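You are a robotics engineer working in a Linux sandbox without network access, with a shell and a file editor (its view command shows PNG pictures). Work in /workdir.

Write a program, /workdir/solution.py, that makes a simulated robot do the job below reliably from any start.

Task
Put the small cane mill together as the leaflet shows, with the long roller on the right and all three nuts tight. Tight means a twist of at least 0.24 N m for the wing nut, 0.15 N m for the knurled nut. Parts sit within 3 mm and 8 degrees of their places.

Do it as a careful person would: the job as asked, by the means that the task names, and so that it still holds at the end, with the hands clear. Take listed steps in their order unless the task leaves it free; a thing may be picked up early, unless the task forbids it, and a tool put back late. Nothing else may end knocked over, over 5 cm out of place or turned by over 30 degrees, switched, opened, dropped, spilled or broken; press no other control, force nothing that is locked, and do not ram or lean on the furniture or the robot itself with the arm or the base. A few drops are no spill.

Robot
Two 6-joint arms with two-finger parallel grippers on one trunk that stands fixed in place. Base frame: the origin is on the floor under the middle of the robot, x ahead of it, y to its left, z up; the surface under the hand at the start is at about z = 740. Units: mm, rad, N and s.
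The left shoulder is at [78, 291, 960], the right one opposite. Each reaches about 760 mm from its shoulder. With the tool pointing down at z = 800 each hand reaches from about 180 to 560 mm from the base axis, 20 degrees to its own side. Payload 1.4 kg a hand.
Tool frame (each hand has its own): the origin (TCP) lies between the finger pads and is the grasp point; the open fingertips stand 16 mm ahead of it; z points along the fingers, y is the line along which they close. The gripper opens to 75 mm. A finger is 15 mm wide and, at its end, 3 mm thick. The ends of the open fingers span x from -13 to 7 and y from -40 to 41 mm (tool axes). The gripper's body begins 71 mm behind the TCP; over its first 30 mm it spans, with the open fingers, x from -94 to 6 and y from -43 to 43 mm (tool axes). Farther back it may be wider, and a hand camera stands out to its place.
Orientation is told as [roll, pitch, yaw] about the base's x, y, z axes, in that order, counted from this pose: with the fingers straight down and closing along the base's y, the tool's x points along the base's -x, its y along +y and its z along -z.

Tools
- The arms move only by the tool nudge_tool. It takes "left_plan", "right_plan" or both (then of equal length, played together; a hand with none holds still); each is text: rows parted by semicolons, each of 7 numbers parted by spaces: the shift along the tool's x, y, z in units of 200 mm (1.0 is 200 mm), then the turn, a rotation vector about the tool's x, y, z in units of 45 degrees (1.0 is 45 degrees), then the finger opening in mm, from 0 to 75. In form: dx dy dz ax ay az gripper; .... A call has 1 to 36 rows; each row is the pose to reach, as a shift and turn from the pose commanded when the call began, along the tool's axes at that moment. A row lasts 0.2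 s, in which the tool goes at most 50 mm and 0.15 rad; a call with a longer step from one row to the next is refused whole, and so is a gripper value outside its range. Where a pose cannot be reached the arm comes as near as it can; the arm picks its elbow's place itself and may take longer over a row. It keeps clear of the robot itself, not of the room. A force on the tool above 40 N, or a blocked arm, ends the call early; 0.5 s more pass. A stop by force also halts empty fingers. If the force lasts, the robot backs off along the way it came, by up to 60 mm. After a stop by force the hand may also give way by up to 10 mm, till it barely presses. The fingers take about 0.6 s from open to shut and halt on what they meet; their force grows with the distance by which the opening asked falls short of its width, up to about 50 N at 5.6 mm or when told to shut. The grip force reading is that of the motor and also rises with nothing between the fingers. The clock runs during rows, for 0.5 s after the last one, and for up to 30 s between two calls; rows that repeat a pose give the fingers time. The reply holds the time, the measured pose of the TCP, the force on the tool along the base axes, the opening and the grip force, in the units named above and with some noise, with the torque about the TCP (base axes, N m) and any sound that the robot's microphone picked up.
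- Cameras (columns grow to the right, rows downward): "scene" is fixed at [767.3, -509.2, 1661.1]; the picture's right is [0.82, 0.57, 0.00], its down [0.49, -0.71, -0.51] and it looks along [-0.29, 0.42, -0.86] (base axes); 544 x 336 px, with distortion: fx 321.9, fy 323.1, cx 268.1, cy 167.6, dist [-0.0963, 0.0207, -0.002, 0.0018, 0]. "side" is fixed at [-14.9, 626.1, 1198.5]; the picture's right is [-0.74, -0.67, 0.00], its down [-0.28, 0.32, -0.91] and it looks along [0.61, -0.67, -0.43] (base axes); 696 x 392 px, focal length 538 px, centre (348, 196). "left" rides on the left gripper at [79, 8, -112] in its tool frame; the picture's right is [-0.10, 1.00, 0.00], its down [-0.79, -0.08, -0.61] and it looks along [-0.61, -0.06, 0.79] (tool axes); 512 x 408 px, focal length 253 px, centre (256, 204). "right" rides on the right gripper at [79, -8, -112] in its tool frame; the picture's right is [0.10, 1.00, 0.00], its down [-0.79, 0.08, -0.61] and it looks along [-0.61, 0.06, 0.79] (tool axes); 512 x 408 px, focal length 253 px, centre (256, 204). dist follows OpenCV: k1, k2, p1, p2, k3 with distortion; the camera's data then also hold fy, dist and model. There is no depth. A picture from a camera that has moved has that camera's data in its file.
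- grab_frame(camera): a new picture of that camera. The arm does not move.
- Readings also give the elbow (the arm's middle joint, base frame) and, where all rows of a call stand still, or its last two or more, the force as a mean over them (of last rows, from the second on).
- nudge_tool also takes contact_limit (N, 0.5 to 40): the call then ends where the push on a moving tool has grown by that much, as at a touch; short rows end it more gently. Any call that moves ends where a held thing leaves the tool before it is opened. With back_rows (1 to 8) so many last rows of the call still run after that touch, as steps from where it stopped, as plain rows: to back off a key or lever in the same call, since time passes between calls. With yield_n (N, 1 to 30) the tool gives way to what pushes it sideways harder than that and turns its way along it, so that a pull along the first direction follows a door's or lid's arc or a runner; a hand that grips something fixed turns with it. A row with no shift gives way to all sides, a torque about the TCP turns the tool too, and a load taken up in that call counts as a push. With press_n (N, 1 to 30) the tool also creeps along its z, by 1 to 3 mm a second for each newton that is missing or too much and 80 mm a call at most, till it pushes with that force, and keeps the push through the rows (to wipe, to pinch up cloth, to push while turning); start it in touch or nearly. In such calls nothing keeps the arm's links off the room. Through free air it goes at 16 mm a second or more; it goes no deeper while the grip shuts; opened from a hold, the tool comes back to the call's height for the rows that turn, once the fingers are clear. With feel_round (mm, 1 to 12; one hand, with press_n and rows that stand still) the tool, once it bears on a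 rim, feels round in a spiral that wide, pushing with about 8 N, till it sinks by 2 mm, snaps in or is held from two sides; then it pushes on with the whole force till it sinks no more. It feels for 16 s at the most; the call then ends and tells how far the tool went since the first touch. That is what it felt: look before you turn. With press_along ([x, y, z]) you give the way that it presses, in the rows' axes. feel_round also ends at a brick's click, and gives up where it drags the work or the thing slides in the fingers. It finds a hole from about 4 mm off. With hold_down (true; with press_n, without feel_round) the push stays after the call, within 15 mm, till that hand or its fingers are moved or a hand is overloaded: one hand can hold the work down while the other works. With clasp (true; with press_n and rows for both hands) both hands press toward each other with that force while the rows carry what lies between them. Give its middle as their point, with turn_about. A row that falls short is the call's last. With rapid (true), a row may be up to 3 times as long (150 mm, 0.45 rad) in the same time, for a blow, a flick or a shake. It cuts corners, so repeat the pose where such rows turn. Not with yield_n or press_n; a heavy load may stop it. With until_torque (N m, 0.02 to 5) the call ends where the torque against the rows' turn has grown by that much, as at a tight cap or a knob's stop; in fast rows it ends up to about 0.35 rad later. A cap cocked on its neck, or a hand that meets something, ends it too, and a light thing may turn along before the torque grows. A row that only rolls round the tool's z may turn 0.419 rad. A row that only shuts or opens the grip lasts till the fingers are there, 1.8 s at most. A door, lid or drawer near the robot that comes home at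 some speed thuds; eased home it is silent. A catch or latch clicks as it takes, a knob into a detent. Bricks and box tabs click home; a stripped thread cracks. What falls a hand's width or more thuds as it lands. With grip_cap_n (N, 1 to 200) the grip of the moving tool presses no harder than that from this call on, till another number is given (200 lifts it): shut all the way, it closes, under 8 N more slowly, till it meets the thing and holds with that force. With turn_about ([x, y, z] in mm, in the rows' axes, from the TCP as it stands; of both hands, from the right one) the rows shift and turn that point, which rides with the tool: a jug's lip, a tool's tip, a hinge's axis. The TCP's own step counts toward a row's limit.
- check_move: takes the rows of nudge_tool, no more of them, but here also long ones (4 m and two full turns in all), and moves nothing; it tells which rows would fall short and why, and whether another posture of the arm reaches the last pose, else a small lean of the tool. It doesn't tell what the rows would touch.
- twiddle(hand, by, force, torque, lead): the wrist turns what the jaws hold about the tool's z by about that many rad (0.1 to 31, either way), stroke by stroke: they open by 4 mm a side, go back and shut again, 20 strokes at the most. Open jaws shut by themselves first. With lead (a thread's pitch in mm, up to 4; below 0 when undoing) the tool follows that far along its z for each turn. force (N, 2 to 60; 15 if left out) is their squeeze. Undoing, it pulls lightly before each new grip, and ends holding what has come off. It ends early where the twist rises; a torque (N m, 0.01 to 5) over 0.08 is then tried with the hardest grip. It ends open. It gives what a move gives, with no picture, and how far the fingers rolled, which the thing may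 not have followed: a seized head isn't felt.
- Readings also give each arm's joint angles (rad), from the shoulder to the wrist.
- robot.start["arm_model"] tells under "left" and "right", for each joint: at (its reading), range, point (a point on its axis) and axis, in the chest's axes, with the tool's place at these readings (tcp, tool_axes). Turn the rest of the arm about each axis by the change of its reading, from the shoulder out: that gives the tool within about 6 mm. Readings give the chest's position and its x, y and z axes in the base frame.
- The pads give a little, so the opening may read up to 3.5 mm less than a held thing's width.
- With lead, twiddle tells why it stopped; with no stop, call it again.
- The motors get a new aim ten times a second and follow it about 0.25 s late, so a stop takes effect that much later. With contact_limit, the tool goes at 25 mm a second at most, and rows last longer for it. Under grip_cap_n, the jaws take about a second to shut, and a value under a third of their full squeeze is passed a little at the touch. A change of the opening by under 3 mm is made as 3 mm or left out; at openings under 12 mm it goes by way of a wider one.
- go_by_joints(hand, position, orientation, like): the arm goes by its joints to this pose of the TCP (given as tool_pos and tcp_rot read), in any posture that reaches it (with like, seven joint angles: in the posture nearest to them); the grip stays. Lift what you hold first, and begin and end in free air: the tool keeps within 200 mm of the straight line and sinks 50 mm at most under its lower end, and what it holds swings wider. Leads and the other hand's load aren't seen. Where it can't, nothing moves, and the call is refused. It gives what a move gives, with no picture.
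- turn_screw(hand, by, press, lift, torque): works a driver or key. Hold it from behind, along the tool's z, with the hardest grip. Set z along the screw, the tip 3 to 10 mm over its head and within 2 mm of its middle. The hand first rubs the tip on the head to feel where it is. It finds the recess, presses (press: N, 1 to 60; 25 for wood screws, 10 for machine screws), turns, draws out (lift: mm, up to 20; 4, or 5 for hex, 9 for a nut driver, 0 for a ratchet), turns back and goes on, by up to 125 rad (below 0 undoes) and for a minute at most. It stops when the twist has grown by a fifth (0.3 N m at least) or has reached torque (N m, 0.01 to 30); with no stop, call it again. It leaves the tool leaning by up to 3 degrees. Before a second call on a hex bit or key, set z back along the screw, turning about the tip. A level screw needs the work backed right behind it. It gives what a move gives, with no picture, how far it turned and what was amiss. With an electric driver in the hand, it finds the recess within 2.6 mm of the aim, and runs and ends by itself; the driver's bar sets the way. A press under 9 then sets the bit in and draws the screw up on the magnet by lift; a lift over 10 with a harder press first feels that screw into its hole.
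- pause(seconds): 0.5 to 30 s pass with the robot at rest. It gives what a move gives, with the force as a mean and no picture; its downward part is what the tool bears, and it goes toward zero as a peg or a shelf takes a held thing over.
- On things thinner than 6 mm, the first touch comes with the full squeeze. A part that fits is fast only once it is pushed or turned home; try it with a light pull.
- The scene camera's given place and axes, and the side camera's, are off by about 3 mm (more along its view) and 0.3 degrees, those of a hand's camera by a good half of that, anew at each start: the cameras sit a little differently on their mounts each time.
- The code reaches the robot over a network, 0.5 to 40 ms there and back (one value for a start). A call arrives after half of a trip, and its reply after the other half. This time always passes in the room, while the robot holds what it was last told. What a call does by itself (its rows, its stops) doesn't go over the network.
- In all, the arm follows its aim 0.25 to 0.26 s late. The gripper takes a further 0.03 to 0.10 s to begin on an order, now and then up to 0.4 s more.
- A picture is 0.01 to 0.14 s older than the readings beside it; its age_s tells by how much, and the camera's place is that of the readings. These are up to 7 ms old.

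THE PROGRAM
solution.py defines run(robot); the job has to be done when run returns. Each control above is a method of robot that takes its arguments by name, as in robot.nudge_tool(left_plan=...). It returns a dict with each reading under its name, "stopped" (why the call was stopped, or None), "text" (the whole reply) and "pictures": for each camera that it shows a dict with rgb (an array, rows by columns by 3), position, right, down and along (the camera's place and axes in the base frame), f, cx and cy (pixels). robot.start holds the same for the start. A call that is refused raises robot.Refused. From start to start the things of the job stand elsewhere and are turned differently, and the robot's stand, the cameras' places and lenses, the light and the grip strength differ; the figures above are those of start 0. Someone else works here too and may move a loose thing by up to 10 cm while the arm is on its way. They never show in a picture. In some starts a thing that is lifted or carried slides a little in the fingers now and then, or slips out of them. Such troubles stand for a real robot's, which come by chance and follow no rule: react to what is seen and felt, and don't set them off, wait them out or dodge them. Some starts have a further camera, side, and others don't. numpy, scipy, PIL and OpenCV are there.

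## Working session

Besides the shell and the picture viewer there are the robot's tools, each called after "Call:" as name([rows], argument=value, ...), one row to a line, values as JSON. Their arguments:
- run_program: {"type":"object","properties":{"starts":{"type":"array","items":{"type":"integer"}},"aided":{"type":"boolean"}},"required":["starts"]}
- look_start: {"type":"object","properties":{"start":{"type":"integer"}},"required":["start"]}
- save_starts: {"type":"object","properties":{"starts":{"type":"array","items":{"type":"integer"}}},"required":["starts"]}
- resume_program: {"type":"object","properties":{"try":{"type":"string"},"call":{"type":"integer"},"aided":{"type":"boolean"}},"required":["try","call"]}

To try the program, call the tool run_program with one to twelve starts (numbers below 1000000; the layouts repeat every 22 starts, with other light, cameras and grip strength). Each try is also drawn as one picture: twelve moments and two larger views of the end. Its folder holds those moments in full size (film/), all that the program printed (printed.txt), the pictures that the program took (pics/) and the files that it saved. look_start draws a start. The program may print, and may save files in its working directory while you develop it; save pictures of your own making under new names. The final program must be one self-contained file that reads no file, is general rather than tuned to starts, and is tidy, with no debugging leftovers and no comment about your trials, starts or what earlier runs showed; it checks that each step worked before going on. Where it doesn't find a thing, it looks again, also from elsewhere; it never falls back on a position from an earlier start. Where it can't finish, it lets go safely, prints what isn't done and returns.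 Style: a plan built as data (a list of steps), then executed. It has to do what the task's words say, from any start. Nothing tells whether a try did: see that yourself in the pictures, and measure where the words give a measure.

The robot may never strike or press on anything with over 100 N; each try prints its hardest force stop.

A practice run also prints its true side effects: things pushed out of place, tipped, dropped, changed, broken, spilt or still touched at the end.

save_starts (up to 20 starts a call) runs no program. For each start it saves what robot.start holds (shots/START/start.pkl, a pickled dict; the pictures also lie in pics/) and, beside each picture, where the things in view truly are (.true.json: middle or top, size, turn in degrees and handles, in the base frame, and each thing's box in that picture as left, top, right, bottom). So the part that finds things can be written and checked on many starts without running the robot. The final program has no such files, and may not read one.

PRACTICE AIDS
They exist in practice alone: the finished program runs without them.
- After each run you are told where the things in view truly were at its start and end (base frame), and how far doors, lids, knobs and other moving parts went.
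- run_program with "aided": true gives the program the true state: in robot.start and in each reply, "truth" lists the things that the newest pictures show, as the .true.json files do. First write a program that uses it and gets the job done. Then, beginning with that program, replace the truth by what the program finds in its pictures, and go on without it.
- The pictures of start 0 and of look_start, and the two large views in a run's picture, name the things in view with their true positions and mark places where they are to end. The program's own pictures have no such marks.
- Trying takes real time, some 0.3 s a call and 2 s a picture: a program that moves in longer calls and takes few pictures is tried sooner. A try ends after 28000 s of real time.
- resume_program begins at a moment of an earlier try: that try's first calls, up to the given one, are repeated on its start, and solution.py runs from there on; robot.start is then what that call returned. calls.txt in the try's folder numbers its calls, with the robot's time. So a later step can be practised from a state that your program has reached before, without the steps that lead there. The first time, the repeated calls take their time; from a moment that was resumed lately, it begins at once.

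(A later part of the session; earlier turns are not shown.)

```bash
cd /workdir; cat src/85_fitting.py src/90_nuts.py src/95_plan.py
```

```text
# ----------------------------------------------------------------------------------- fitting

# Where a part goes, in the mill's axes: its place, the height at which it first meets what takes
# it, the way to put it in, its yaw (None for any), the seat of the roller whose square it sits on,
# and for a nut the height at which it is tight.
Seat = namedtuple('Seat', 'kind place rim way yaw shaft tight', defaults=[None] * 3)
SEATED = 1.6
PUSH = Grip((0, 0, 26), ROUND, 0)


class Insertion:
    """Brings a held thing to the entry of its seat in the base, with the other hand's camera watching from the side."""

    def __init__(self, world, arm, seat, goal, base):
        self.world, self.arm, self.seat, self.goal, self.base = world, arm, seat, goal, base
        self.thing, self.watcher = arm.held, None

    def target(self, height):
        return self.base.pose @ shifted(self.goal, (height - self.goal[2, 3]) * UP)

    def tool(self, height):
        return self.target(height) @ inverse(self.thing.local)

    def placing(self):
        return inverse(self.base.pose) @ self.thing.pose

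    def height(self):
        return self.placing()[2, 3]

    def look(self, settled=True):
        check_held(self.world, self.arm, settled)
        if self.watcher:
            self.world.look(self.watcher, self.thing)

    def approach(self):
        world, arm, rim = self.world, self.arm, self.seat.rim
        low = self.tool(rim + 10)
        travel(world, arm, arm.true_pose(raised(arm, arm.posture(low), low[2, 3] + 16)))
        check_held(world, arm, False)
        arm.ease(self.tool(rim + 10))
        if watch(world, arm.partner, self.target(rim)[:3, 3], rim + 10 - self.goal[2, 3]):
            self.watcher = arm.partner
        self.look()

    def miss(self):
        """By how much the thing would miss its entry if the shoulder alone lowered it."""
        off = self.thing.position - self.target(self.seat.rim)[:3, 3]
        return np.linalg.norm(off - off[2] * self.arm.swoop(self.thing.position)[0])

    def aim(self):
        """Comes down again and again until the arm happens to rest right over the entry."""
        for tolerance in np.linspace(0.55, 1.3, 12):
            self.arm.ease(shifted(self.tool(self.seat.rim), 4 * self.arm.swoop(self.thing.position)[0]))
            if self.miss() < tolerance + 0.2:
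                self.look()
                if self.miss() < tolerance:
                    return

    def wiggle(self):
        """Presses lightly and works the thing to and fro."""
        centre = self.target(self.height())[:3, 3]
        square = self.seat.shaft is not None
        poses = [shifted(swung(self.tool(self.height()), centre, square * 0.16 * np.sin(angle / 3)),
                         2.2 * np.sin(angle / 6) * rot_z(angle)[0]) for angle in np.linspace(0, 6 * np.pi, 31)]
        self.arm.drag(poses, 4)

    def sinks_to(self, height):
        """Goes straight down, with a wiggle where it catches; tells whether it got there."""
        start = self.height()
        self.arm.drag([self.tool(each) for each in np.linspace(start, height - 1.5, int(abs(start - height) / 3) + 3)])
        if self.height() > height + 3:
            self.wiggle()
        return self.height() < height + 3

    def enter(self, depth):
        self.arm.dip(max(2, self.height() - self.seat.rim + depth), self.thing.position)

    def off_centre(self):
        return np.linalg.norm((self.placing() - self.goal)[:2, 3])

    # The three ways to put a thing in; each tells whether it may now be let go.

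    def lower(self):
        """All the way down, for what fits loosely."""
        rim, bottom = self.seat.rim, self.goal[2, 3]
        self.enter(6)
        if not all(map(self.sinks_to, np.linspace(rim, bottom, int((rim - bottom) / 13) + 2)[1:])):
            return False
        for force in (5, 10):
            self.arm.press(force, self.thing.position)
            self.look(False)
            if self.height() < bottom + SEATED and self.off_centre() < 3 and lean_of(self.placing()) < 6 * DEG:
                return True
        return False

    def press(self):
        """With a firm push, for what fits tightly."""
        self.enter(6)
        self.look()
        if self.off_centre() > 1.5:
            return False
        for force in (30, 36):
            self.arm.press(force, self.thing.position)
            self.look(False)
            if self.height() < self.goal[2, 3] + 1:
                break
        return self.height() < self.seat.rim - 4

    def land(self):
        """Upright and softly, with no push, for a roller: it would lever its bush askew or jump out of it."""
        bottom = self.goal[2, 3]
        self.enter(6)
        if not self.sinks_to(bottom + 6):
            return False
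        self.look()
        for depth in (1, 3):
            self.arm.drag([self.tool(each) for each in np.linspace(self.height(), bottom - depth, 8)])
            if self.height() < bottom + 1:
                break
        return self.height() < bottom + 3

    def run(self):
        self.approach()
        for _ in range(4):
            self.aim()
            if self.seat.way(self):
                return
            self.arm.relax()
            self.arm.lift(self.seat.rim + 12 - self.height())
            self.look(False)
        raise Trouble(f'the {self.thing.kind} does not go in')


def goals_for(world, seat):
    """The poses on the mill at which a part would sit right."""
    if seat.yaw is None:
        return [flat_pose(*seat.place, yaw) for yaw in yaws(seat.kind, 15 * DEG)]
    turn = wrap(yaw_of(world.on_mill(world.fitted[seat.shaft])) - seat.yaw, QUARTER) if seat.shaft else 0
    return [flat_pose(*seat.place, seat.yaw + turn)]


def examine(world, arm, seat, thing):
    """Finds out how a part that this hand has just left sits in its seat."""
    T = flat_pose(*seat.place, yaw_of(world.on_mill(thing)))
    cameras = [arm] + [arm.partner] * (not parked(arm.partner))
    for lean in (0.035, 0.12):
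        world.admit(thing, world.mill, T, [0.6, 0.6, 40 * lean, lean, max(lean, 0.1 * (seat.kind == 'crank')), 0.04])
        if world.look(arm, thing) > STANCES[seat.kind].share:
            world.fitted[seat] = thing
            return [world.look(each, thing) for each in cameras[1:]]
        arm.lift(15)
    world.fitted.pop(seat, None)
    world.lose(thing)
    raise Trouble(f'the {seat.kind} does not show in its seat')


def fit_part(world, seat):
    arm, goal = fetch(world, seat.kind, goals_for(world, seat), max(40, seat.rim + 10 - seat.place[2]))
    thing = arm.held
    Insertion(world, arm, seat, goal, world.mill).run()
    for other in world.fitted.values():
        world.belief.loosen(other.slot, [0.2, 0.2, 0.1, 0.004, 0.004, 0.03 * (other.kind != 'plate')])
    let_go(world, arm, world.mill, goal, [0.5] * 3 + [0.02] * 3)
    examine(world, arm, seat, thing)


def push_home(world, seat):
    """Pushes a bush down with both fingertips if it stands proud or askew."""
    bush = world.fitted[seat]
    for force in (30, 36):
        T = world.on_mill(bush)
        if T[2, 3] + bush.shape.girth * lean_of(T) < seat.place[2] + 0.8:
            return
        carry = plan_hold(place_of(world, bush, [PUSH]))
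        reach(world, bush, carry, GAPE)
        carry.arm.dip(6, apply(carry.arm.pose, NIB))
        carry.arm.press(force, apply(carry.arm.pose, NIB))
        carry.arm.lift(22)
        examine(world, carry.arm, seat, bush)
    if world.on_mill(bush)[2, 3] > seat.place[2] + 2.5:
        raise Trouble('the bush does not go home')


def straighten(world, seat):
    """Takes a leaning roller by its top and sets it upright, and its bush with it."""
    roller = world.fitted[seat]
    for limit in (1.8, 2.2, 2.6):
        if lean_of(world.on_mill(roller)) < limit * DEG:
            return
        carry = plan_hold(place_of(world, roller, GRIPS[seat.kind]))
        arm = carry.arm
        grasp(world, roller, carry)
        goal = world.mill.pose @ flat_pose(*seat.place, yaw_of(world.on_mill(roller))) @ inverse(roller.pose) @ arm.pose
        aim = goal
        for _ in range(3):
            arm.drag([between(arm.pose, aim, share) for share in np.linspace(0, 1, 5)], 12)
            miss = (goal[:3, 3] - arm.position) * [1, 1, 0]
            if np.linalg.norm(miss) < 1:
                break
            aim = shifted(aim, 0.7 * miss)
        arm.release(carry.grip.width + GAPE)
        arm.lift(clearance(roller, carry.grip.point) + 4)
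        watch(world, arm.partner, apply(roller.pose, roller.shape.centre))
        examine(world, arm, seat, roller)


# -------------------------------------------------------------------------------------- nuts

PITCH = 1.25
FREE, SNUG = 0.3, 0.42


class Spanner:
    """Turns a nut with the fingers, stroke by stroke."""

    def __init__(self, world, seat):
        self.world, self.seat, self.nut, self.gape = world, seat, world.fitted[seat], NUT_GAPE[seat.kind]
        arms = [arm for arm in world.arms if arm is not world.steadying]
        self.arm, self.first, self.last, self.tilt = plan_sweep(world, seat, arms)
        self.start = self.first

    def hold(self, heading, rise=0):
        return shifted(nut_hold(self.world, self.seat, heading, self.tilt), rise * UP)

    def look(self):
        self.world.belief.loosen(self.nut.slot, [0.1, 0.1, 0.6, 0.003, 0.003, 0])
        confirm(self.world, self.arm, self.nut, False)

    def come(self):
        """Brings the open fingers over the nut."""
        park(self.world, self.arm.partner)
        travel(self.world, self.arm, self.hold(self.first, 42), self.gape)
        self.look()
        self.arm.glide(self.hold(self.first, 18))

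    def square_start(self):
        """The best heading at which the fingers meet a wing nut's hub or else its tips squarely."""
        self.look()
        hub, tips = (self.first - (self.first - yaw_of(self.nut.pose) - turn) % np.pi for turn in (-6 * DEG, 96 * DEG))
        return hub if hub - self.last > min(55 * DEG, tips - self.last + 15 * DEG) else tips

    def back(self, snug=False):
        """Opens the fingers and turns them back round the nut; they would glance off a snug nut's wings if askew."""
        arm, heading = self.arm, heading_of(self.arm.pose)
        arm.release(self.gape)
        self.start = self.square_start() if snug and self.nut.kind == 'wing nut' else self.first
        headings = np.linspace(heading, self.start, int(abs(self.start - heading) / 0.13) + 2)
        arm.follow([arm.posture(self.hold(each, 8)) for each in headings])

    def take(self, look):
        """Shuts the fingers on the nut, at the beginning of a stroke."""
        for tolerance in (3, 3, 3.5, 4, 4, 4.5, 5):
            self.arm.ease(self.hold(self.start))
            if look:
                self.look()
            if np.linalg.norm(self.arm.position - self.hold(self.start)[:3, 3]) < tolerance:
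                self.arm.send([self.arm.aim] * 2, 0)
                if self.arm.opening > 10:
                    return
                self.arm.set_grip(self.gape)
                look = True
        raise Trouble(f'the fingers miss the {self.nut.kind}')

    def turn(self, start, angles, **options):
        """Turns the nut from one angle to another, counted from this pose of the tool; tells whether it was stopped."""
        before, centre = heading_of(self.arm.pose), apply(self.world.mill.pose, self.seat.place)
        steps = np.linspace(*angles, int(abs(angles[1] - angles[0]) / 0.13) + 2)
        stop = self.arm.drag([swung(start, centre, angle) for angle in steps], 2.5, **options)
        turned = wrap(heading_of(self.arm.pose) - before)
        self.nut.local = self.nut.local @ flat_pose(z=PITCH * turned / (2 * np.pi), yaw=turned)
        return bool(stop)

    def runs_free(self):
        """One quick stroke; tells whether the nut still turned easily."""
        start = self.arm.pose
        return not self.turn(start, (0, self.last - heading_of(start)), until_torque=0.3) and self.arm.moment[2] < SNUG

    def draw_up(self, torque):
        """Turns on in small steps until the torque is reached or the stroke is over; returns the last torque felt.

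        If the fingers begin to slide off, the nut counts as snug and no more.
        """
        start, width, felt = self.arm.pose, self.arm.opening, SNUG
        angles = np.arange(0, self.last - heading_of(start), -7 * DEG)
        for step in itertools.takewhile(lambda _: felt < torque, zip(angles, angles[1:])):
            if self.turn(start, step) or self.arm.opening < max(10, width - 1.5):
                return SNUG
            felt = self.arm.moment[2]
        return felt

    def leave(self):
        self.arm.relax()
        self.arm.set_grip(self.gape)
        self.look()
        self.arm.lift(36)


def tighten(world, seat, torque):
    """Runs a nut down its thread and draws it up until the wrist reads this torque, and does so again in a new grip."""
    spanner, snug, proofs = Spanner(world, seat), False, 0
    spanner.come()
    for stroke in range(int(70 / (spanner.first - spanner.last))):
        spanner.take(stroke % 5 == 0)
        if not snug and spanner.runs_free():
            proofs = 0
        else:
            felt = spanner.draw_up(torque)
            snug, proofs = felt > FREE or not snug, proofs + (felt >= torque)
            if proofs == 2:
                break
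        spanner.back(snug)
    else:
        raise Trouble(f'the {seat.kind} does not get tight')
    spanner.leave()
    if world.on_mill(spanner.nut)[2, 3] > seat.tight + SEATED:
        raise Trouble(f'the {seat.kind} is stuck above its seat')


def hold_crank(world, seat, nut_seat):
    """One hand takes the crank by its knob and holds it level, out of the way of the hand that turns the nut."""
    crank, sweep = world.fitted[seat], plan_sweep(world, nut_seat, world.arms)
    place = place_of(world, crank, KNOB_GRIPS)
    place.options = {hold: options for hold, options in place.options.items() if hold.arm is not sweep.arm}
    for room, share in itertools.product(place.rooms.values(), (0.2, 0.5, 0.8)):
        heading = sweep.first + share * (sweep.last - sweep.first)
        room.reserve(sweep.arm, NUT_GAPE[nut_seat.kind], nut_hold(world, nut_seat, heading, sweep.tilt))
    carry = plan_hold(place)
    world.belief.loosen(crank.slot, [0.5, 0.5, 0.5, 0.02, 0.03, 0.1])
    grasp(world, crank, carry)
    world.steadying = carry.arm
    world.admit(crank, world.mill, flat_pose(*seat.place[:2], seat.place[2] + 1, yaw_of(world.on_mill(crank))),
                [1, 1, 1, 0.03, 0.03, 0.03])
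    carry.arm.glide(tool_on(crank, carry), 3)


def free_crank(world):
    arm, world.steadying = world.steadying, None
    if arm:
        arm.relax()
        arm.set_grip(KNOB_GRIPS[0].width + GAPE)
        arm.lift(48)
        park(world, arm)


def turn_crank(world, seat, nut_seat, yaw):
    """Turns the crank to this yaw by its nut, clockwise only, so that the nut stays tight."""
    crank, spanner = world.fitted[seat], Spanner(world, nut_seat)
    spanner.come()
    for _ in range(4):
        world.belief.loosen(crank.slot, [0.5, 0.5, 0.5, 0.02, 0.02, 0.1])
        confirm(world, spanner.arm, crank)
        angle = wrap(yaw - yaw_of(world.on_mill(crank)))
        if angle > -4 * DEG:
            break
        spanner.take(True)
        before = heading_of(spanner.arm.pose)
        spanner.turn(spanner.arm.pose, (0, max(angle, spanner.last - before)))
        crank.local = crank.local @ flat_pose(yaw=wrap(heading_of(spanner.arm.pose) - before))
        spanner.back()
    spanner.leave()


# -------------------------------------------------------------------------------------- plan

def take_stock(world):
    for arm in world.arms:
        arm.jump(arm.posture(parking(arm)))
    for views in VIEWS + VIEWS[:1]:
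        if world.lost:
            survey(world, views)
    if not world.things:
        raise Trouble('the mill is nowhere to be seen')


def clear_hands(world):
    for arm in world.arms:
        park(world, arm)


def withdraw(world, arm):
    """Takes an empty hand away, or puts back what it holds."""
    if arm.held and arm.opening < arm.width / 2:
        world.lose(arm.held)
        arm.held = None
        arm.bear(0)
    if arm.held:
        arm.relax()
        if arm.held.position[2] < TABLE + 180:
            arm.lift(45)
        set_down(world, arm, arm.origin)
    elif arm is not world.steadying and not parked(arm):
        arm.release(max(arm.grip, arm.opening + GAPE * (arm.grip == 0)))
    park(world, arm)


def recover(world):
    """After a trouble, frees both hands, the wider open one first; tells whether that worked."""
    arms = sorted(world.arms, key=lambda arm: -arm.grip)
    return any(all([attempt(world, withdraw, arm) for arm in arms]) for _ in range(3))


STRAINER = Seat('strainer', (-60, 0, 39.6), 48.2, Insertion.lower)
LEFT_BUSH = Seat('bush', (0, 24, 40.6), 51.3, Insertion.press)
RIGHT_BUSH = Seat('bush', (0, -24, 40.6), 51.3, Insertion.press)
SHORT_ROLLER = Seat('short roller', (0, 24, 47), 61, Insertion.land, -30 * DEG)
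LONG_ROLLER = Seat('long roller', (0, -24, 47), 61, Insertion.land, 45 * DEG)
PLATE = Seat('plate', (0, 0, 118.2), 174, Insertion.lower, QUARTER)
LEFT_WING_NUT = Seat('wing nut', (0, 85.1, 136), 142.7, Insertion.lower, tight=128.7)
RIGHT_WING_NUT = Seat('wing nut', (0, -85.1, 136), 142.7, Insertion.lower, tight=128.7)
LEFT_GEAR = Seat('gear', (0, 24, 129.8), 149, Insertion.lower, SHORT_ROLLER.yaw, SHORT_ROLLER)
RIGHT_GEAR = Seat('gear', (0, -24, 129.8), 174, Insertion.lower, LONG_ROLLER.yaw, LONG_ROLLER)
CRANK = Seat('crank', (0, -24, 148.4), 174, Insertion.lower, LONG_ROLLER.yaw, LONG_ROLLER)
KNURLED_NUT = Seat('knurled nut', (0, -24, 168.6), 174, Insertion.lower, tight=162.8)

# The torques are wrist readings, which include about 0.17 N m of the joints' own friction.
Step = namedtuple('Step', 'name action details', defaults=[()])
PLAN = [
    Step('find the mill and its parts', take_stock),
    Step('put the strainer into the spout', fit_part, [STRAINER]),
    Step('press in the left bush', fit_part, [LEFT_BUSH]),
    Step('see that the left bush is home', push_home, [LEFT_BUSH]),
    Step('press in the right bush', fit_part, [RIGHT_BUSH]),
    Step('see that the right bush is home', push_home, [RIGHT_BUSH]),
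    Step('stand the short roller on the left', fit_part, [SHORT_ROLLER]),
    Step('see that the short roller is upright', straighten, [SHORT_ROLLER]),
    Step('stand the long roller on the right', fit_part, [LONG_ROLLER]),
    Step('see that the long roller is upright', straighten, [LONG_ROLLER]),
    Step('lay the bridge plate on', fit_part, [PLATE]),
    Step('put the left wing nut on', fit_part, [LEFT_WING_NUT]),
    Step('tighten the left wing nut', tighten, [LEFT_WING_NUT, 0.7]),
    Step('put the right wing nut on', fit_part, [RIGHT_WING_NUT]),
    Step('tighten the right wing nut', tighten, [RIGHT_WING_NUT, 0.7]),
    Step('put the left gear on', fit_part, [LEFT_GEAR]),
    Step('put the right gear on', fit_part, [RIGHT_GEAR]),
    Step('put the crank on', fit_part, [CRANK]),
    Step('put the knurled nut on', fit_part, [KNURLED_NUT]),
    Step('hold the crank', hold_crank, [CRANK, KNURLED_NUT]),
    Step('tighten the knurled nut', tighten, [KNURLED_NUT, 0.58]),
    Step('let go of the crank', free_crank),
    Step('turn the crank as the leaflet shows it', turn_crank, [CRANK, KNURLED_NUT, 15 * DEG]),
    Step('take the hands away', clear_hands),
]
ATTEMPTS = 5


def attempt(world, action, *details):
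    """Tells whether the action went through."""
    try:
        action(world, *details)
        return True
    except (Trouble, world.robot.Refused) as trouble:
        print(f'  {trouble}')
        return False


def carry_out(world, step):
    world.tried = []
    for _ in range(ATTEMPTS):
        if attempt(world, step.action, *step.details):
            return True
        if not recover(world):
            break
    return False


def give_up(world):
    attempt(world, free_crank)
    recover(world)


def run(robot):
    world = World(robot, [step.details[0].kind for step in PLAN if step.action is fit_part])
    for number, step in enumerate(PLAN):
        print(step.name)
        if not carry_out(world, step):
            give_up(world)
            print('Not done: ' + '; '.join(step.name for step in PLAN[number:]))
            return
    print('The mill is put together.')
```

Call:
run_program(starts=[40,41,42,43])

```text
start 40: the program ran to its end; ended at 3467 s after 2001 calls; force stops 0; side effects: none; picture: runs/062_start40/film.png
truly, at the start (base frame, mm): brass bush middle [540.0, 104.0, 750.0], turned -67.0 degrees; short roller middle [623.0, 198.0, 799.0], turned -78.0 degrees; mill gear middle [668.0, -198.0, 749.0], turned -66.0 degrees; brass bush middle [455.0, 203.0, 750.0], turned -99.0 degrees; long roller middle [639.0, 128.0, 811.0], turned -78.0 degrees; mill gear middle [673.0, -300.0, 749.0], turned -108.0 degrees; bridge plate middle [349.0, 103.0, 757.0], turned -72.0 degrees; mill crank middle [554.0, -306.0, 770.0], turned -106.0 degrees; drain strainer middle [477.0, 139.0, 755.0], turned -54.0 degrees; wing nut middle [385.0, -171.0, 750.0], turned -29.0 degrees; wing nut middle [359.0, -271.0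, 750.0], turned -9.0 degrees; knurled nut middle [422.0, -259.0, 747.0], turned -86.0 degrees
truly, at the end (base frame, mm): brass bush middle [535.0, -74.0, 791.0], turned -51.0 degrees; short roller middle [535.0, -25.0, 838.0], turned -17.0 degrees; mill gear middle [535.0, -74.0, 879.0], turned -158.0 degrees; brass bush middle [535.0, -25.0, 791.0], turned -61.0 degrees; long roller middle [535.0, -74.0, 851.0], turned 106.0 degrees; mill gear middle [535.0, -25.0, 879.0], turned 81.0 degrees; bridge plate middle [535.0, -50.0, 863.0], turned -90.0 degrees; mill crank middle [554.0, -122.0, 919.0], turned -69.0 degrees; drain strainer middle [476.0, -50.0, 795.0], turned -63.0 degrees; wing nut middle [535.0, 35.0, 879.0], turned -71.0 degrees; wing nut middle [535.0, -135.0, 879.0], turned -7.0 degrees; knurled nut middle [535.0, -74.0, 910.0], turned 135.0 degrees; bridge rest middle [349.0, 103.0, 746.0], turned -72.0 degrees
0 ok #22 26s; 1 ok #58 81s; 2 ok #102 149s; 3 ok #102 149s; 4 ok #143 208s; 5 ok #143 208s; 6 ok #197 302s; 7 ok #197 302s; 8 ok #249 393s; 9 ok #249 393s; 10 ok #307 489s; 11 ok #361 574s;   the wing nut does not get tight
  the wing nut does not get tight
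  the wing nut does not get tight
12 ok #1331 2156s; 13 ok #1380 2232s; 14 ok #1516 2582s; 15 ok #1566 2662s; 16 ok #1614 2740s; 17 ok #1695 2872s; 18 ok #1735 2936s; 19 ok #1749 2962s; 20 ok #1951 3378s; 21 ok #1956 3392s;   the crank is not where it was
  the crank is not where it was
  the crank is not where it was
  the crank is not where it was
  the crank is not where it was
22 FAILED #2001 3467s

real 3930 s, waited 3707, cpu 208

start 41: the program ran to its end; ended at 2479 s after 1262 calls; force stops 0; side effects: none; picture: runs/062_start41/film.png
truly, at the start (base frame, mm): brass bush middle [544.0, 102.0, 750.0], turned -105.0 degrees; short roller middle [643.0, 137.0, 799.0], turned -89.0 degrees; mill gear middle [685.0, -111.0, 749.0], turned -108.0 degrees; brass bush middle [529.0, 191.0, 750.0], turned -62.0 degrees; long roller middle [645.0, 65.0, 811.0], turned -89.0 degrees; mill gear middle [623.0, -281.0, 749.0], turned -93.0 degrees; bridge plate middle [416.0, 158.0, 757.0], turned -65.0 degrees; mill crank middle [550.0, -311.0, 770.0], turned -104.0 degrees; drain strainer middle [524.0, 261.0, 755.0], turned -56.0 degrees; wing nut middle [417.0, -134.0, 750.0], turned -1.0 degrees; wing nut middle [441.0, -183.0, 750.0], turned 20.0 degrees; knurled nut middle [390.0, -303.0, 747.0], turned -97.0 degrees; bridge rest middle [416.0, 158.0, 746.0], turned -65.0 degrees
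truly, at the end (base frame, mm): brass bush middle [416.0, -284.0, 751.0], turned 64.0 degrees; short roller middle [630.0, -38.0, 762.0], turned 106.0 degrees; mill gear middle [534.0, -75.0, 879.0], turned -79.0 degrees; brass bush middle [535.0, -74.0, 791.0], turned -86.0 degrees; long roller middle [535.0, -74.0, 851.0], turned -170.0 degrees; mill gear middle [541.0, -24.0, 878.0], turned -19.0 degrees; bridge plate middle [535.0, -50.0, 863.0], turned -90.0 degrees; mill crank middle [584.0, -61.0, 919.0], turned 15.0 degrees; drain strainer middle [476.0, -51.0, 795.0], turned -94.0 degrees; wing nut middle [535.0, 35.0, 879.0], turned -45.0 degrees; wing nut middle [535.0, -135.0, 879.0], turned -11.0 degrees; knurled nut middle [535.0, -74.0, 910.0], turned 164.0 degrees; bridge rest middle [416.0, 158.0, 746.0], turned -65.0 degrees
0 ok #22 26s; 1 ok #58 82s; 2 ok #104 152s; 3 ok #104 152s; 4 ok #152 223s; 5 ok #152 223s;   the short roller does not show in its seat
6 ok #368 635s; 7 ok #368 635s; 8 ok #414 712s; 9 ok #414 712s; 10 ok #478 814s; 11 ok #521 890s; 12 ok #678 1268s; 13 ok #716 1323s; 14 ok #841 1668s; 15 ok #912 1770s;   the gear is not where it was
16 ok #981 1882s; 17 ok #1049 1995s; 18 ok #1091 2059s; 19 ok #1103 2080s; 20 ok #1237 2438s; 21 ok #1242 2450s; 22 ok #1260 2474s; 23 ok #1262 2479s; 
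real 3071 s, waited 2863, cpu 199

start 42: the program ran to its end; ended at 1942 s after 956 calls; force stops 0; side effects: none; picture: runs/062_start42/film.png
truly, at the start (base frame, mm): brass bush middle [433.0, 2.0, 750.0], turned -111.0 degrees; short roller middle [633.0, 212.0, 799.0], turned -70.0 degrees; mill gear middle [667.0, -105.0, 749.0], turned -56.0 degrees; brass bush middle [534.0, 183.0, 750.0], turned -101.0 degrees; long roller middle [657.0, 144.0, 811.0], turned -70.0 degrees; mill gear middle [636.0, -198.0, 749.0], turned -82.0 degrees; bridge plate middle [432.0, 222.0, 757.0], turned -75.0 degrees; mill crank middle [530.0, -252.0, 770.0], turned -84.0 degrees; drain strainer middle [558.0, 267.0, 755.0], turned -79.0 degrees; wing nut middle [403.0, -110.0, 750.0], turned -42.0 degrees; wing nut middle [362.0, -199.0, 750.0], turned 9.0 degrees; knurled nut middle [580.0, -306.0, 747.0], turned -121.0 degrees; bridge rest middle [432.0, 222.0, 746.0], turned -75.0 degrees; drilled block middle [645.0, 178.0, 751.0], turned -70.0 degrees
truly, at the end (base frame, mm): brass bush middle [534.0, -26.0, 791.0], turned -31.0 degrees; short roller middle [535.0, -26.0, 838.0], turned -102.0 degrees; mill gear middle [534.0, -74.0, 880.0], turned -78.0 degrees; brass bush middle [535.0, -74.0, 791.0], turned -131.0 degrees; long roller middle [535.0, -74.0, 851.0], turned -168.0 degrees; mill gear middle [536.0, -26.0, 880.0], turned -4.0 degrees; bridge plate middle [535.0, -50.0, 863.0], turned -90.0 degrees; mill crank middle [585.0, -60.0, 919.0], turned 15.0 degrees; drain strainer middle [476.0, -50.0, 795.0], turned -148.0 degrees; wing nut middle [535.0, 35.0, 879.0], turned -50.0 degrees; wing nut middle [535.0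, -135.0, 879.0], turned -6.0 degrees; knurled nut middle [535.0, -74.0, 910.0], turned 153.0 degrees; bridge rest middle [432.0, 222.0, 746.0], turned -75.0 degrees
0 ok #22 27s; 1 ok #58 81s; 2 ok #98 141s; 3 ok #98 141s; 4 ok #137 196s; 5 ok #137 196s; 6 ok #175 254s; 7 ok #175 254s; 8 ok #212 314s; 9 ok #212 314s; 10 ok #257 392s; 11 ok #298 457s; 12 ok #426 808s; 13 ok #465 869s; 14 ok #592 1215s; 15 ok #631 1272s; 16 ok #696 1372s; 17 ok #768 1499s; 18 ok #806 1556s; 19 ok #818 1578s; 20 ok #933 1905s; 21 ok #938 1917s; 22 ok #954 1937s; 23 ok #956 1942s; 
real 2382 s, waited 2242, cpu 130

start 43: the program ran to its end; ended at 1986 s after 1002 calls; force stops 0; side effects: none; picture: runs/062_start43/film.png
truly, at the start (base frame, mm): brass bush middle [534.0, 102.0, 750.0], turned -102.0 degrees; short roller middle [645.0, 171.0, 799.0], turned -88.0 degrees; mill gear middle [660.0, -212.0, 749.0], turned -94.0 degrees; brass bush middle [488.0, 96.0, 750.0], turned -78.0 degrees; long roller middle [648.0, 99.0, 811.0], turned -88.0 degrees; mill gear middle [635.0, -300.0, 749.0], turned -73.0 degrees; bridge plate middle [442.0, 240.0, 757.0], turned -60.0 degrees; mill crank middle [549.0, -253.0, 770.0], turned -74.0 degrees; drain strainer middle [566.0, 169.0, 755.0], turned -118.0 degrees; wing nut middle [417.0, -153.0, 750.0], turned -7.0 degrees; wing nut middle [377.0, -303.0, 750.0], turned -19.0 degrees; knurled nut middle [402.0, -351.0, 747.0], turned -124.0 degrees; bridge rest middle [442.0, 240.0, 746.0], turned -60.0 degrees
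truly, at the end (base frame, mm): brass bush middle [534.0, -74.0, 791.0], turned -88.0 degrees; short roller middle [535.0, -26.0, 838.0], turned -103.0 degrees; mill gear middle [536.0, -26.0, 880.0], turned -5.0 degrees; brass bush middle [534.0, -26.0, 791.0], turned -68.0 degrees; long roller middle [535.0, -74.0, 850.0], turned -168.0 degrees; mill gear middle [534.0, -75.0, 879.0], turned -77.0 degrees; bridge plate middle [535.0, -49.0, 863.0], turned 91.0 degrees; mill crank middle [584.0, -60.0, 919.0], turned 16.0 degrees; drain strainer middle [476.0, -50.0, 795.0], turned -152.0 degrees; wing nut middle [535.0, -135.0, 879.0], turned 76.0 degrees; wing nut middle [535.0, 35.0, 879.0], turned 13.0 degrees; knurled nut middle [535.0, -74.0, 910.0], turned 136.0 degrees; bridge rest middle [442.0, 240.0, 746.0], turned -60.0 degrees
0 ok #22 26s; 1 ok #65 90s; 2 ok #111 162s; 3 ok #111 162s; 4 ok #153 222s; 5 ok #153 222s; 6 ok #194 287s; 7 ok #194 287s; 8 ok #233 349s; 9 ok #233 349s; 10 ok #302 460s; 11 ok #344 526s; 12 ok #464 863s; 13 ok #508 935s; 14 ok #631 1264s; 15 ok #670 1323s; 16 ok #713 1390s; 17 ok #784 1509s; 18 ok #826 1576s; 19 ok #836 1595s; 20 ok #977 1945s; 21 ok #982 1957s; 22 ok #1000 1981s; 23 ok #1002 1986s; 
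real 2419 s, waited 2280, cpu 130
```

```bash
cd /workdir; cat lg.sh; grep "TAKE\|TROUBLE\|found\|=====\|STOPPED" runs/062_start41/log.txt | cut -c1-200 | sed -n 14,60p
```

```text
#!/bin/bash
# lg.sh RUN START from to
f=$(ls -d runs/$(printf %03d $1)_start$2)/log.txt
awk -v a=$3 -v b=$4 '{n=substr($1,2)+0; if(n>=a&&n<=b) print}' $f | grep -v "stops so far" | grep -v "${5:-zzzz}" | sed -e 's/  */ /g' -e 's/\[ /[/g' -e 's/\. / /g' -e 's/\.\]/]/g' | cut -c1-${W:-190}
#22 26s ===== 1 put the strainer into the spout
#25 34s TAKE strainer left cost 1.4 at [524. 263. 740.] head 1 tilt 30 goal [476. -50. 780.] lean 1>0 tilt 30 width 28.6
#58 82s ===== 2 press in the left bush
#63 95s TAKE bush left cost 2.2 at [545. 103. 740.] head -60 tilt 45 goal [536. -26. 781.] lean 1>0 tilt 45 width 25.2
#104 152s ===== 3 see that the left bush is home
#104 152s ===== 4 press in the right bush
#109 164s TAKE bush left cost 1.6 at [531. 191. 740.] head -17 tilt 40 goal [536. -75. 781.] lean 1>0 tilt 40 width 25.2
#142 214s STOPPED stopped in row 12 (left hand): the arm was blocked; the commanded pose is now the measured one
#152 223s ===== 5 see that the right bush is home
#152 223s ===== 6 stand the short roller on the left
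#157 235s TAKE short roller left cost 1.0 at [645. 136. 749.] head 1 tilt 45 goal [536. -27. 787.] lean 0>0 tilt 45 width 8.2
#206 305s TROUBLE the short roller does not show in its seat @ examine < fit_part
#215 325s found short roller [606. -77. 761.] yaw 89 lean 91 dir 89 off 258 
#224 342s found short roller [606. -74. 761.] yaw 89 lean 88 dir 90 off 256 
#227 355s TAKE short roller right cost 10.4 at [ 608. -118.  758.] head 1 tilt 29 goal [361.  96. 762.] lean 89>90 tilt 20 width 55.3
#253 411s found short roller [345.  56. 760.] yaw -111 lean 93 dir -119 off 282 
#262 430s found short roller [345.  56. 761.] yaw -115 lean 89 dir -121 off 280 
#265 439s TAKE short roller left cost 4.2 at [367.  91. 759.] head -121 tilt -29 goal [646. 137. 747.] lean 89>0 tilt 60 width 43.6
#320 557s found short roller [644. 136. 790.] yaw 75 lean 0 dir 0 off 1 
#329 572s found short roller [645. 136. 790.] yaw -13 lean 0 dir 0 off 2 
#332 581s TAKE short roller left cost 1.9 at [645. 135. 748.] head -15 tilt 45 goal [536. -27. 787.] lean 1>0 tilt 45 width 8.2
#368 635s ===== 7 see that the short roller is upright
#368 635s ===== 8 stand the long roller on the right
#373 645s TAKE long roller left cost 4.4 at [647.  65. 748.] head 2 tilt 50 goal [536. -75. 787.] lean 0>0 tilt 50 width 8.2
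#414 712s ===== 9 see that the long roller is upright
#414 712s ===== 10 lay the bridge plate on
#419 723s TAKE plate left cost 10.7 at [417. 159. 752.] head -65 tilt 55 goal [536. -51. 859.] lean 0>0 tilt 55 width 32
#478 814s ===== 11 put the left wing nut on
#483 828s TAKE wing nut left cost 1.3 at [ 419. -136.  740.] head -1 tilt 40 goal [537.  34. 877.] lean 0>0 tilt 40 width 15.5
#521 890s ===== 12 tighten the left wing nut
#536 926s STOPPED stopped in row 4 (left hand): the held thing left the tool; the commanded pose is now the measured one
#653 1236s STOPPED stopped in row 12 (left hand): the torque grew by the amount asked; the commanded pose is now the measured one
#678 1268s ===== 13 put the right wing nut on
#683 1279s TAKE wing nut right cost 0.2 at [ 443. -184.  739.] head 20 tilt 25 goal [ 537. -136.  876.] lean 0>0 tilt 25 width 15.5
#716 1323s ===== 14 tighten the right wing nut
#821 1644s STOPPED stopped in row 13 (right hand): the torque grew by the amount asked; the commanded pose is now the measured one
#841 1668s ===== 15 put the left gear on
#844 1674s TAKE gear right cost 1.3 at [ 628. -281.  740.] head 11 tilt 35 goal [537. -27. 870.] lean 1>0 tilt 35 width 17
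#912 1770s ===== 16 put the right gear on
#918 1781s TROUBLE the gear is not where it was @ confirm < inspect < fetch < fit_part
#924 1795s found gear [ 596. -248.  744.] yaw 37 lean 0 dir 0 off 43 
#933 1810s found gear [ 596. -248.  744.] yaw 127 lean 0 dir 0 off 42 
#936 1814s TAKE gear right cost 0.6 at [ 595. -250.  740.] head 37 tilt 35 goal [537. -75. 870.] lean 0>0 tilt 35 width 17
#981 1882s ===== 17 put the crank on
#986 1894s TAKE crank right cost 0.0 at [ 558. -271.  742.] head -10 tilt 25 goal [ 440. -239.  740.] lean 1>0 tilt 25 width 22.4
#1011 1934s TAKE crank right cost 3.8 at [ 442. -235.  739.] head -90 tilt 40 goal [537. -75. 889.] lean 0>0 tilt 40 width 11
#1049 1995s ===== 18 put the knurled nut on
```

View /workdir/runs/062_start41/film.png

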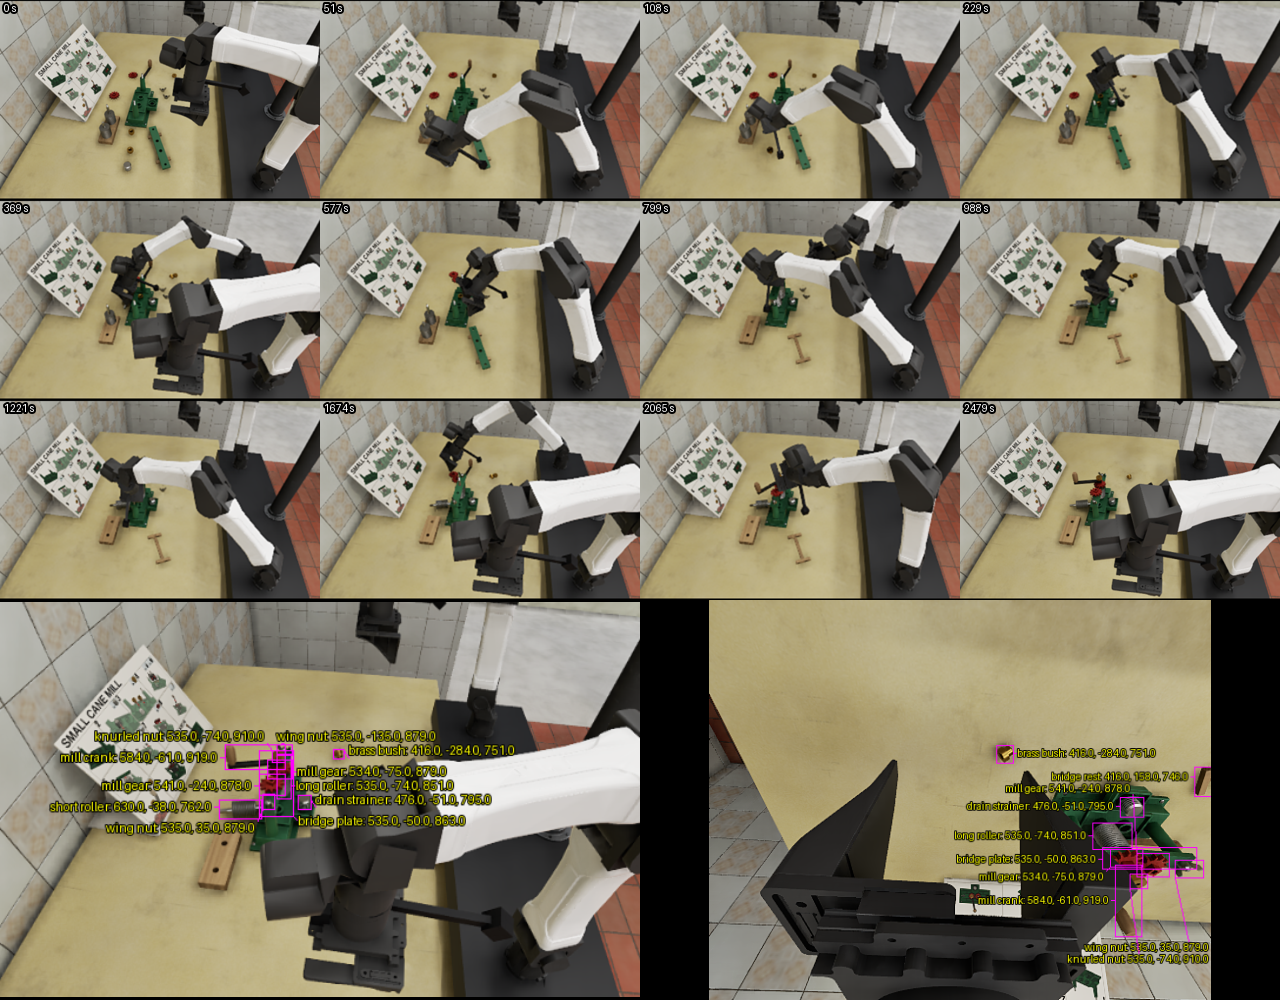

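```bash
cd /workdir; ./lg.sh 62 41 85 206 "ease\|glide"
```

```text
#85 130s miss 1.05
#86 133s miss 1.01
#87 136s miss 0.17
#88 136s look l bush OK 0.73/153 mill 0.56 [1.2 24.3 56.1] lean 0.2 yaw 60 
#89 136s look r bush OK 0.37/55 mill 0.48 [1.4 24.3 56.1] lean 0.2 yaw 60 
#89 136s miss 1.24
#90 139s miss 0.83
#91 139s look l bush OK 0.73/151 mill 0.59 [0.5 23.5 55.6] lean 0.1 yaw 60 
#92 139s look r bush OK 0.48/54 mill 0.51 [0.5 23.5 55.7] lean 0.1 yaw 60 
#92 139s miss 0.57
#93 141s dip l 10.4 moved [0.3 0.4 -7.4] F [-6.1 6.4 2.3] open 24.7
#94 141s look l bush OK 0.79/126 mill 0.62 [-0.1 24.1 47.9] lean 0.6 yaw 60 
#95 141s look r bush OK 0.38/39 mill 0.49 [-0.2 24.1 47.7] lean 0.5 yaw 61 
#98 147s press l 30.0 moved [-0.3 -0.7 -7.7] F [-2.9 2.5 -0.8] open 24.7
#99 147s look l bush uns OK 0.83/87 mill 0.58 [0 24 40.3] lean 0.4 yaw 61 
#100 147s look r bush NO None mill 0.49 [0.1 24 40.3] lean 0.4 yaw 61 
#102 152s lift l 24.3 moved [-0.8 1.4 18.9] F [-0.7 1.5 -1.2] open 42.6
#103 152s look l bush OK 0.84/118 mill 0.61 [-0.1 23.9 40.3] lean 0.2 yaw 60 
#104 152s look r bush OK 0.49/60 mill 0.50 [-0.4 23.9 40.4] lean 0.3 yaw 60 
#104 152s ===== 3 see that the left bush is home
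#104 152s ===== 4 press in the right bush
#106 157s travel r [300 -380 1020] miss [2 1 -2] cpu 0.5 sim 5
#108 164s travel l [522 194 819] miss [-0 -1 0] cpu 1.0 sim 7
#109 164s look l bush uns OK 0.85/181 mill 0.52 [-5 242.5 -0.9] lean 0.6 yaw -2 
#109 164s TAKE bush left cost 1.6 at [531 191 740] head -17 tilt 40 goal [536 -75 781] lean 1>0 tilt 40 width 25.2
#111 167s travel l [522 194 789] miss [-4 0 -3] cpu 1.0 sim 3
#112 167s look l bush OK 0.81/184 mill 0.54 [-5 242.5 -1 ] lean 0.4 yaw -3 
#115 171s look l bush OK 0.80/181 mill 0.59 [-5.3 242.6 -0.8] lean 0.3 yaw -2 
#117 174s look l bush OK 0.83/181 mill 0.59 [-5.3 242.5 -0.8] lean 0.3 yaw -2 
#119 177s look l bush OK 0.84/181 mill 0.60 [-5.4 242.5 -0.8] lean 0.3 yaw -2 
#120 179s set_grip l 0.0 moved [-0 -0.3 0.1] F [0.6 0.6 0.3] open 24.7
#121 179s look l bush OK 0.67/155 mill 0.61 [-5.2 242.6 -0.9] lean 0.3 yaw 1 
#122 182s lift l 35.0 moved [-0.5 0.7 33.7] F [0.6 -0.8 -1.3] open 24.7
#123 182s look l bush uns OK 0.61/154 mill 0.53 [-6.1 243.5 33.5] lean 0.3 yaw -2 
#125 189s travel l [530 -69 846] miss [-1 3 0] cpu 1.1 sim 7
#126 189s look l bush uns OK 0.75/153 mill 0.65 [-0.2 -20.9 75.4] lean 0.6 yaw -30 
#130 198s look l bush OK 0.76/153 mill 0.61 [0.8 -25.3 62.8] lean 0.1 yaw -30 
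#131 198s look r bush OK 0.47/64 mill 0.52 [-0.3 -24.1 63.5] lean 0.1 yaw -31 
#132 202s miss 0.10
#133 202s look l bush OK 0.76/154 mill 0.60 [0.3 -25.2 55.7] lean 0.1 yaw -30 
#134 202s look r bush OK 0.52/63 mill 0.53 [0.4 -25.3 55.7] lean 0.1 yaw -33 
#134 202s miss 0.82
#135 205s miss 1.01
#136 208s miss 0.27
#137 208s look l bush OK 0.78/154 mill 0.60 [1 -24.3 55.4] lean 0.2 yaw -30 
#138 208s look r bush OK 0.50/66 mill 0.50 [1 -24.3 55.5] lean 0.3 yaw -30 
#138 208s miss 0.35
#139 210s dip l 10.2 moved [-0.9 0.4 -4.6] F [-6.8 6.5 3.2] open 24.7
#140 210s look l bush OK 0.79/128 mill 0.62 [-0.2 -23.5 49.6] lean 0.3 yaw -30 
#141 210s look r bush OK 0.39/50 mill 0.53 [-0.1 -23.5 49.5] lean 0.4 yaw -32 
#142 214s STOPPED stopped in row 12 (left hand): the arm was blocked; the commanded pose is now the measured one
#145 216s press l 30.0 moved [-1 -1.1 -10.1] F [-2.2 3.4 -1.2] open 24.7
#146 216s look l bush uns OK 0.89/90 mill 0.55 [-0.1 -23.6 40.4] lean 0.1 yaw -32 
#147 216s look r bush NO None mill 0.51 [-0.1 -23.6 40.4] lean 0.1 yaw -32 
#150 223s lift l 25.0 moved [-0.9 0.6 25.4] F [0 -0.8 -1.3] open 42.6
#151 223s look l bush OK 0.86/121 mill 0.64 [-0.1 -23.9 40.3] lean 0.6 yaw -30 
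#152 223s look r bush OK 0.58/68 mill 0.50 [-0.2 -23.7 40.5] lean 0.4 yaw -30 
#152 223s ===== 5 see that the right bush is home
#152 223s ===== 6 stand the short roller on the left
#154 229s travel r [300 -380 1020] miss [2 2 -2] cpu 0.5 sim 6
#156 235s travel l [636 136 909] miss [-3 1 -1] cpu 0.8 sim 6
#157 235s look l short roller uns OK 0.71/171 mill 0.00 [108.8 187.6 8 ] lean 0.1 yaw 1 
#157 235s TAKE short roller left cost 1.0 at [645 136 749] head 1 tilt 45 goal [536 -27 787] lean 0>0 tilt 45 width 8.2
#159 237s travel l [635 136 879] miss [-4 -1 -1] cpu 0.7 sim 2
#160 237s look l short roller OK 0.68/200 mill 0.00 [109.1 187.8 8 ] lean 0.2 yaw 0 
#163 242s look l short roller OK 0.71/234 mill 0.00 [109.2 187.9 8 ] lean 0.4 yaw 0 
#165 245s look l short roller OK 0.70/193 mill 0.00 [109.3 187.9 7.9] lean 0.4 yaw 0 
#166 246s set_grip l 0.0 moved [-0.1 0.1 0 ] F [2.4 -1.3 -0.2] open 8.0
#167 246s look l short roller OK 0.74/194 mill 0.00 [109.5 187.8 7.9] lean 0.4 yaw 0 
#169 252s lift l 35.0 moved [-4.8 1 33.3] F [3 -0.8 -5.4] open 8.0
#170 252s look l short roller uns OK 0.75/199 mill 0.00 [105.5 189.4 43.4] lean 1.2 yaw -0 
#172 258s travel l [527 -22 927] miss [-1 2 -8] cpu 0.7 sim 6
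#173 258s look l short roller uns OK 0.66/197 mill 0.69 [-5.4 26.4 79.2] lean 0.8 yaw -29 
#177 267s look l short roller OK 0.63/196 mill 0.64 [0.5 21.8 72 ] lean 0.2 yaw -30 
#178 267s look r short roller OK 0.48/191 mill 0.58 [0.2 22 71.9] lean 0.2 yaw -30 
#179 270s miss 1.67
#180 274s miss 0.43
#181 274s look l short roller OK 0.63/192 mill 0.64 [1.6 22.6 66 ] lean 0.2 yaw -30 
#182 274s look r short roller OK 0.48/193 mill 0.54 [1.6 22.7 65.9] lean 0.1 yaw -30 
#182 274s miss 0.76
#183 277s miss 1.14
#184 280s miss 0.83
#185 280s look l short roller OK 0.61/195 mill 0.60 [0.7 24.3 65.3] lean 0.1 yaw -30 
#186 280s look r short roller OK 0.53/190 mill 0.55 [0.7 24.4 65.2] lean 0.1 yaw -30 
#186 280s miss 1.04
#187 284s miss 0.89
#188 284s look l short roller OK 0.61/195 mill 0.63 [0.1 23.4 65.8] lean 0.2 yaw -30 
#189 284s look r short roller OK 0.52/192 mill 0.56 [0.1 23.4 65.6] lean 0.2 yaw -30 
#189 284s miss 0.91
#190 287s miss 0.88
#191 287s look l short roller OK 0.59/195 mill 0.64 [2 24 64.2] lean 0.1 yaw -30 
#192 287s look r short roller OK 0.50/192 mill 0.55 [2 24 64] lean 0.1 yaw -30 
#192 287s miss 1.43
#193 291s miss 0.29
#194 291s look l short roller OK 0.56/197 mill 0.66 [0.4 22.9 64.8] lean 0.2 yaw -30 
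#195 291s look r short roller OK 0.54/195 mill 0.54 [0.5 22.9 64.7] lean 0.2 yaw -30 
#195 291s miss 0.62
#196 293s dip l 9.7 moved [-0.4 0 -6.1] F [-5.7 4.6 -2.5] open 8.0
#197 294s drag l moved [-0.8 0.6 -8 ] turn 0 F [0.8 -1.5 0.4] M [0.15 0.16 -0.02] open 8.0
#198 294s look l short roller OK 0.58/198 mill 0.61 [-0.9 24.4 49.4] lean 0.5 yaw -30 
#199 294s look r short roller OK 0.60/184 mill 0.56 [-0.8 24.3 49 ] lean 0.4 yaw -30 
#200 297s drag l moved [-0.7 -0.4 -2.6] turn -0 F [2.7 -2.1 -1 ] M [0.11 0.23 -0.06] open 8.0
#201 298s key heard thud, thud
#202 301s lift l 33.5 moved [0.6 -0.2 29.6] F [3 -1.2 -0.5] open 25.8
#203 301s look l short roller NO 0.07/202 mill 0.62 [-0 24 47] lean 0.0 yaw -30 
#204 303s lift l 15.0 moved [0.3 0.5 11.6] F [3 -2.8 0.7] open 25.8
#205 303s look l short roller NO 0.20/153 mill 0.68 [0 24 47] lean 0.0 yaw -30 
#206 305s lift l 15.0 moved [-0.2 -0.1 10.8] F [1.5 -1.4 -0.9] open 25.8
#206 305s TROUBLE the short roller does not show in its seat @ examine < fit_part
```

```bash
cd /workdir; cat ov.py | head -40; sed -n 194,204p runs/062_start41/calls.txt | cut -c1-330; python3 ov.py 62 41 198 199 203 205
```

```text
# python3 ov.py RUN n1 n2 ... [-s scale] [-b halfbox] : overlays round the focus thing
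from dev import *
import glob,json,argparse
ap=argparse.ArgumentParser(); ap.add_argument('run'); ap.add_argument('start'); ap.add_argument('ns',nargs='*',type=int); ap.add_argument('-s',type=float,default=3); ap.add_argument('-b',type=int,default=60); ap.add_argument('-c',type=int,default=3); ap.add_argument('-r',action='store_true'); A=ap.parse_args()
d=f'runs/{int(A.run):03d}_start{A.start}'; L={}
with open(d+'/looks.pkl','rb') as f:
    while True:
        try: e=pickle.load(f); L[e['n']]=e
        except EOFError: break
if not A.ns: print(' '.join('%d%s'%(n,e['side'][0]) for n,e in L.items())); sys.exit()
class C: pass
ims=[];labs=[]
for n in A.ns:
    n=min(L,key=lambda m:abs(m-n)); e=L[n]; c=C(); c.pose=e['cam']
    p=Picture(dict(rgb=cv2.imdecode(e['png'],1)[:,:,::-1],**e['lens']),c); s=A.s
    im=cv2.resize((255*(p.rgb[:,:,::-1]/255.)**.6).astype(np.uint8),None,fx=s,fy=s,interpolation=cv2.INTER_CUBIC)
    for i,(k,T) in enumerate([] if A.r else e['things']+e['hands'][:2]+e['hands'][3:6]):
        if k in('palm','camera'): continue
        f=Fitter(p,SHAPES[k],[(SHAPES[a],b) for a,b in e['things']+e['hands'] if b is not T]); f.MOST=700 if k=='mill' else 260
        for x in (p.project(apply(T,f.visible(T)[0]))[0]+.5)*s-.5: cv2.circle(im,(int(x[0]*16),int(x[1]*16)),int(min(14,6*s)),(255,0,255),-1,cv2.LINE_AA,4)
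    if e['focus'] and A.b:
        k,T=e['focus'][0]; u=p.project(apply(T,SHAPES[k].centre))[0]; u=np.clip(u,A.b,p.size-A.b); im=im[int((u[1]-A.b)*s):int((u[1]+A.b)*s),int((u[0]-A.b)*s):int((u[0]+A.b)*s)]
    ims.append(np.ascontiguousarray(im[::-1,::-1])); labs.append('%d%s %s'%(n,e['side'][0],[x and round(float(x),2) for x in e['shares']]))
mont(ims,'v/a.png',min(A.c,len(ims)),labels=labs)
194 290.6 s grab_frame
195 290.8 s grab_frame
196 292.9 s nudge_tool
197 294.2 s nudge_tool
198 294.2 s grab_frame
199 294.4 s grab_frame
200 296.6 s nudge_tool
201 298.3 s nudge_tool
202 301.3 s nudge_tool
203 301.3 s grab_frame
204 303.4 s nudge_tool
```

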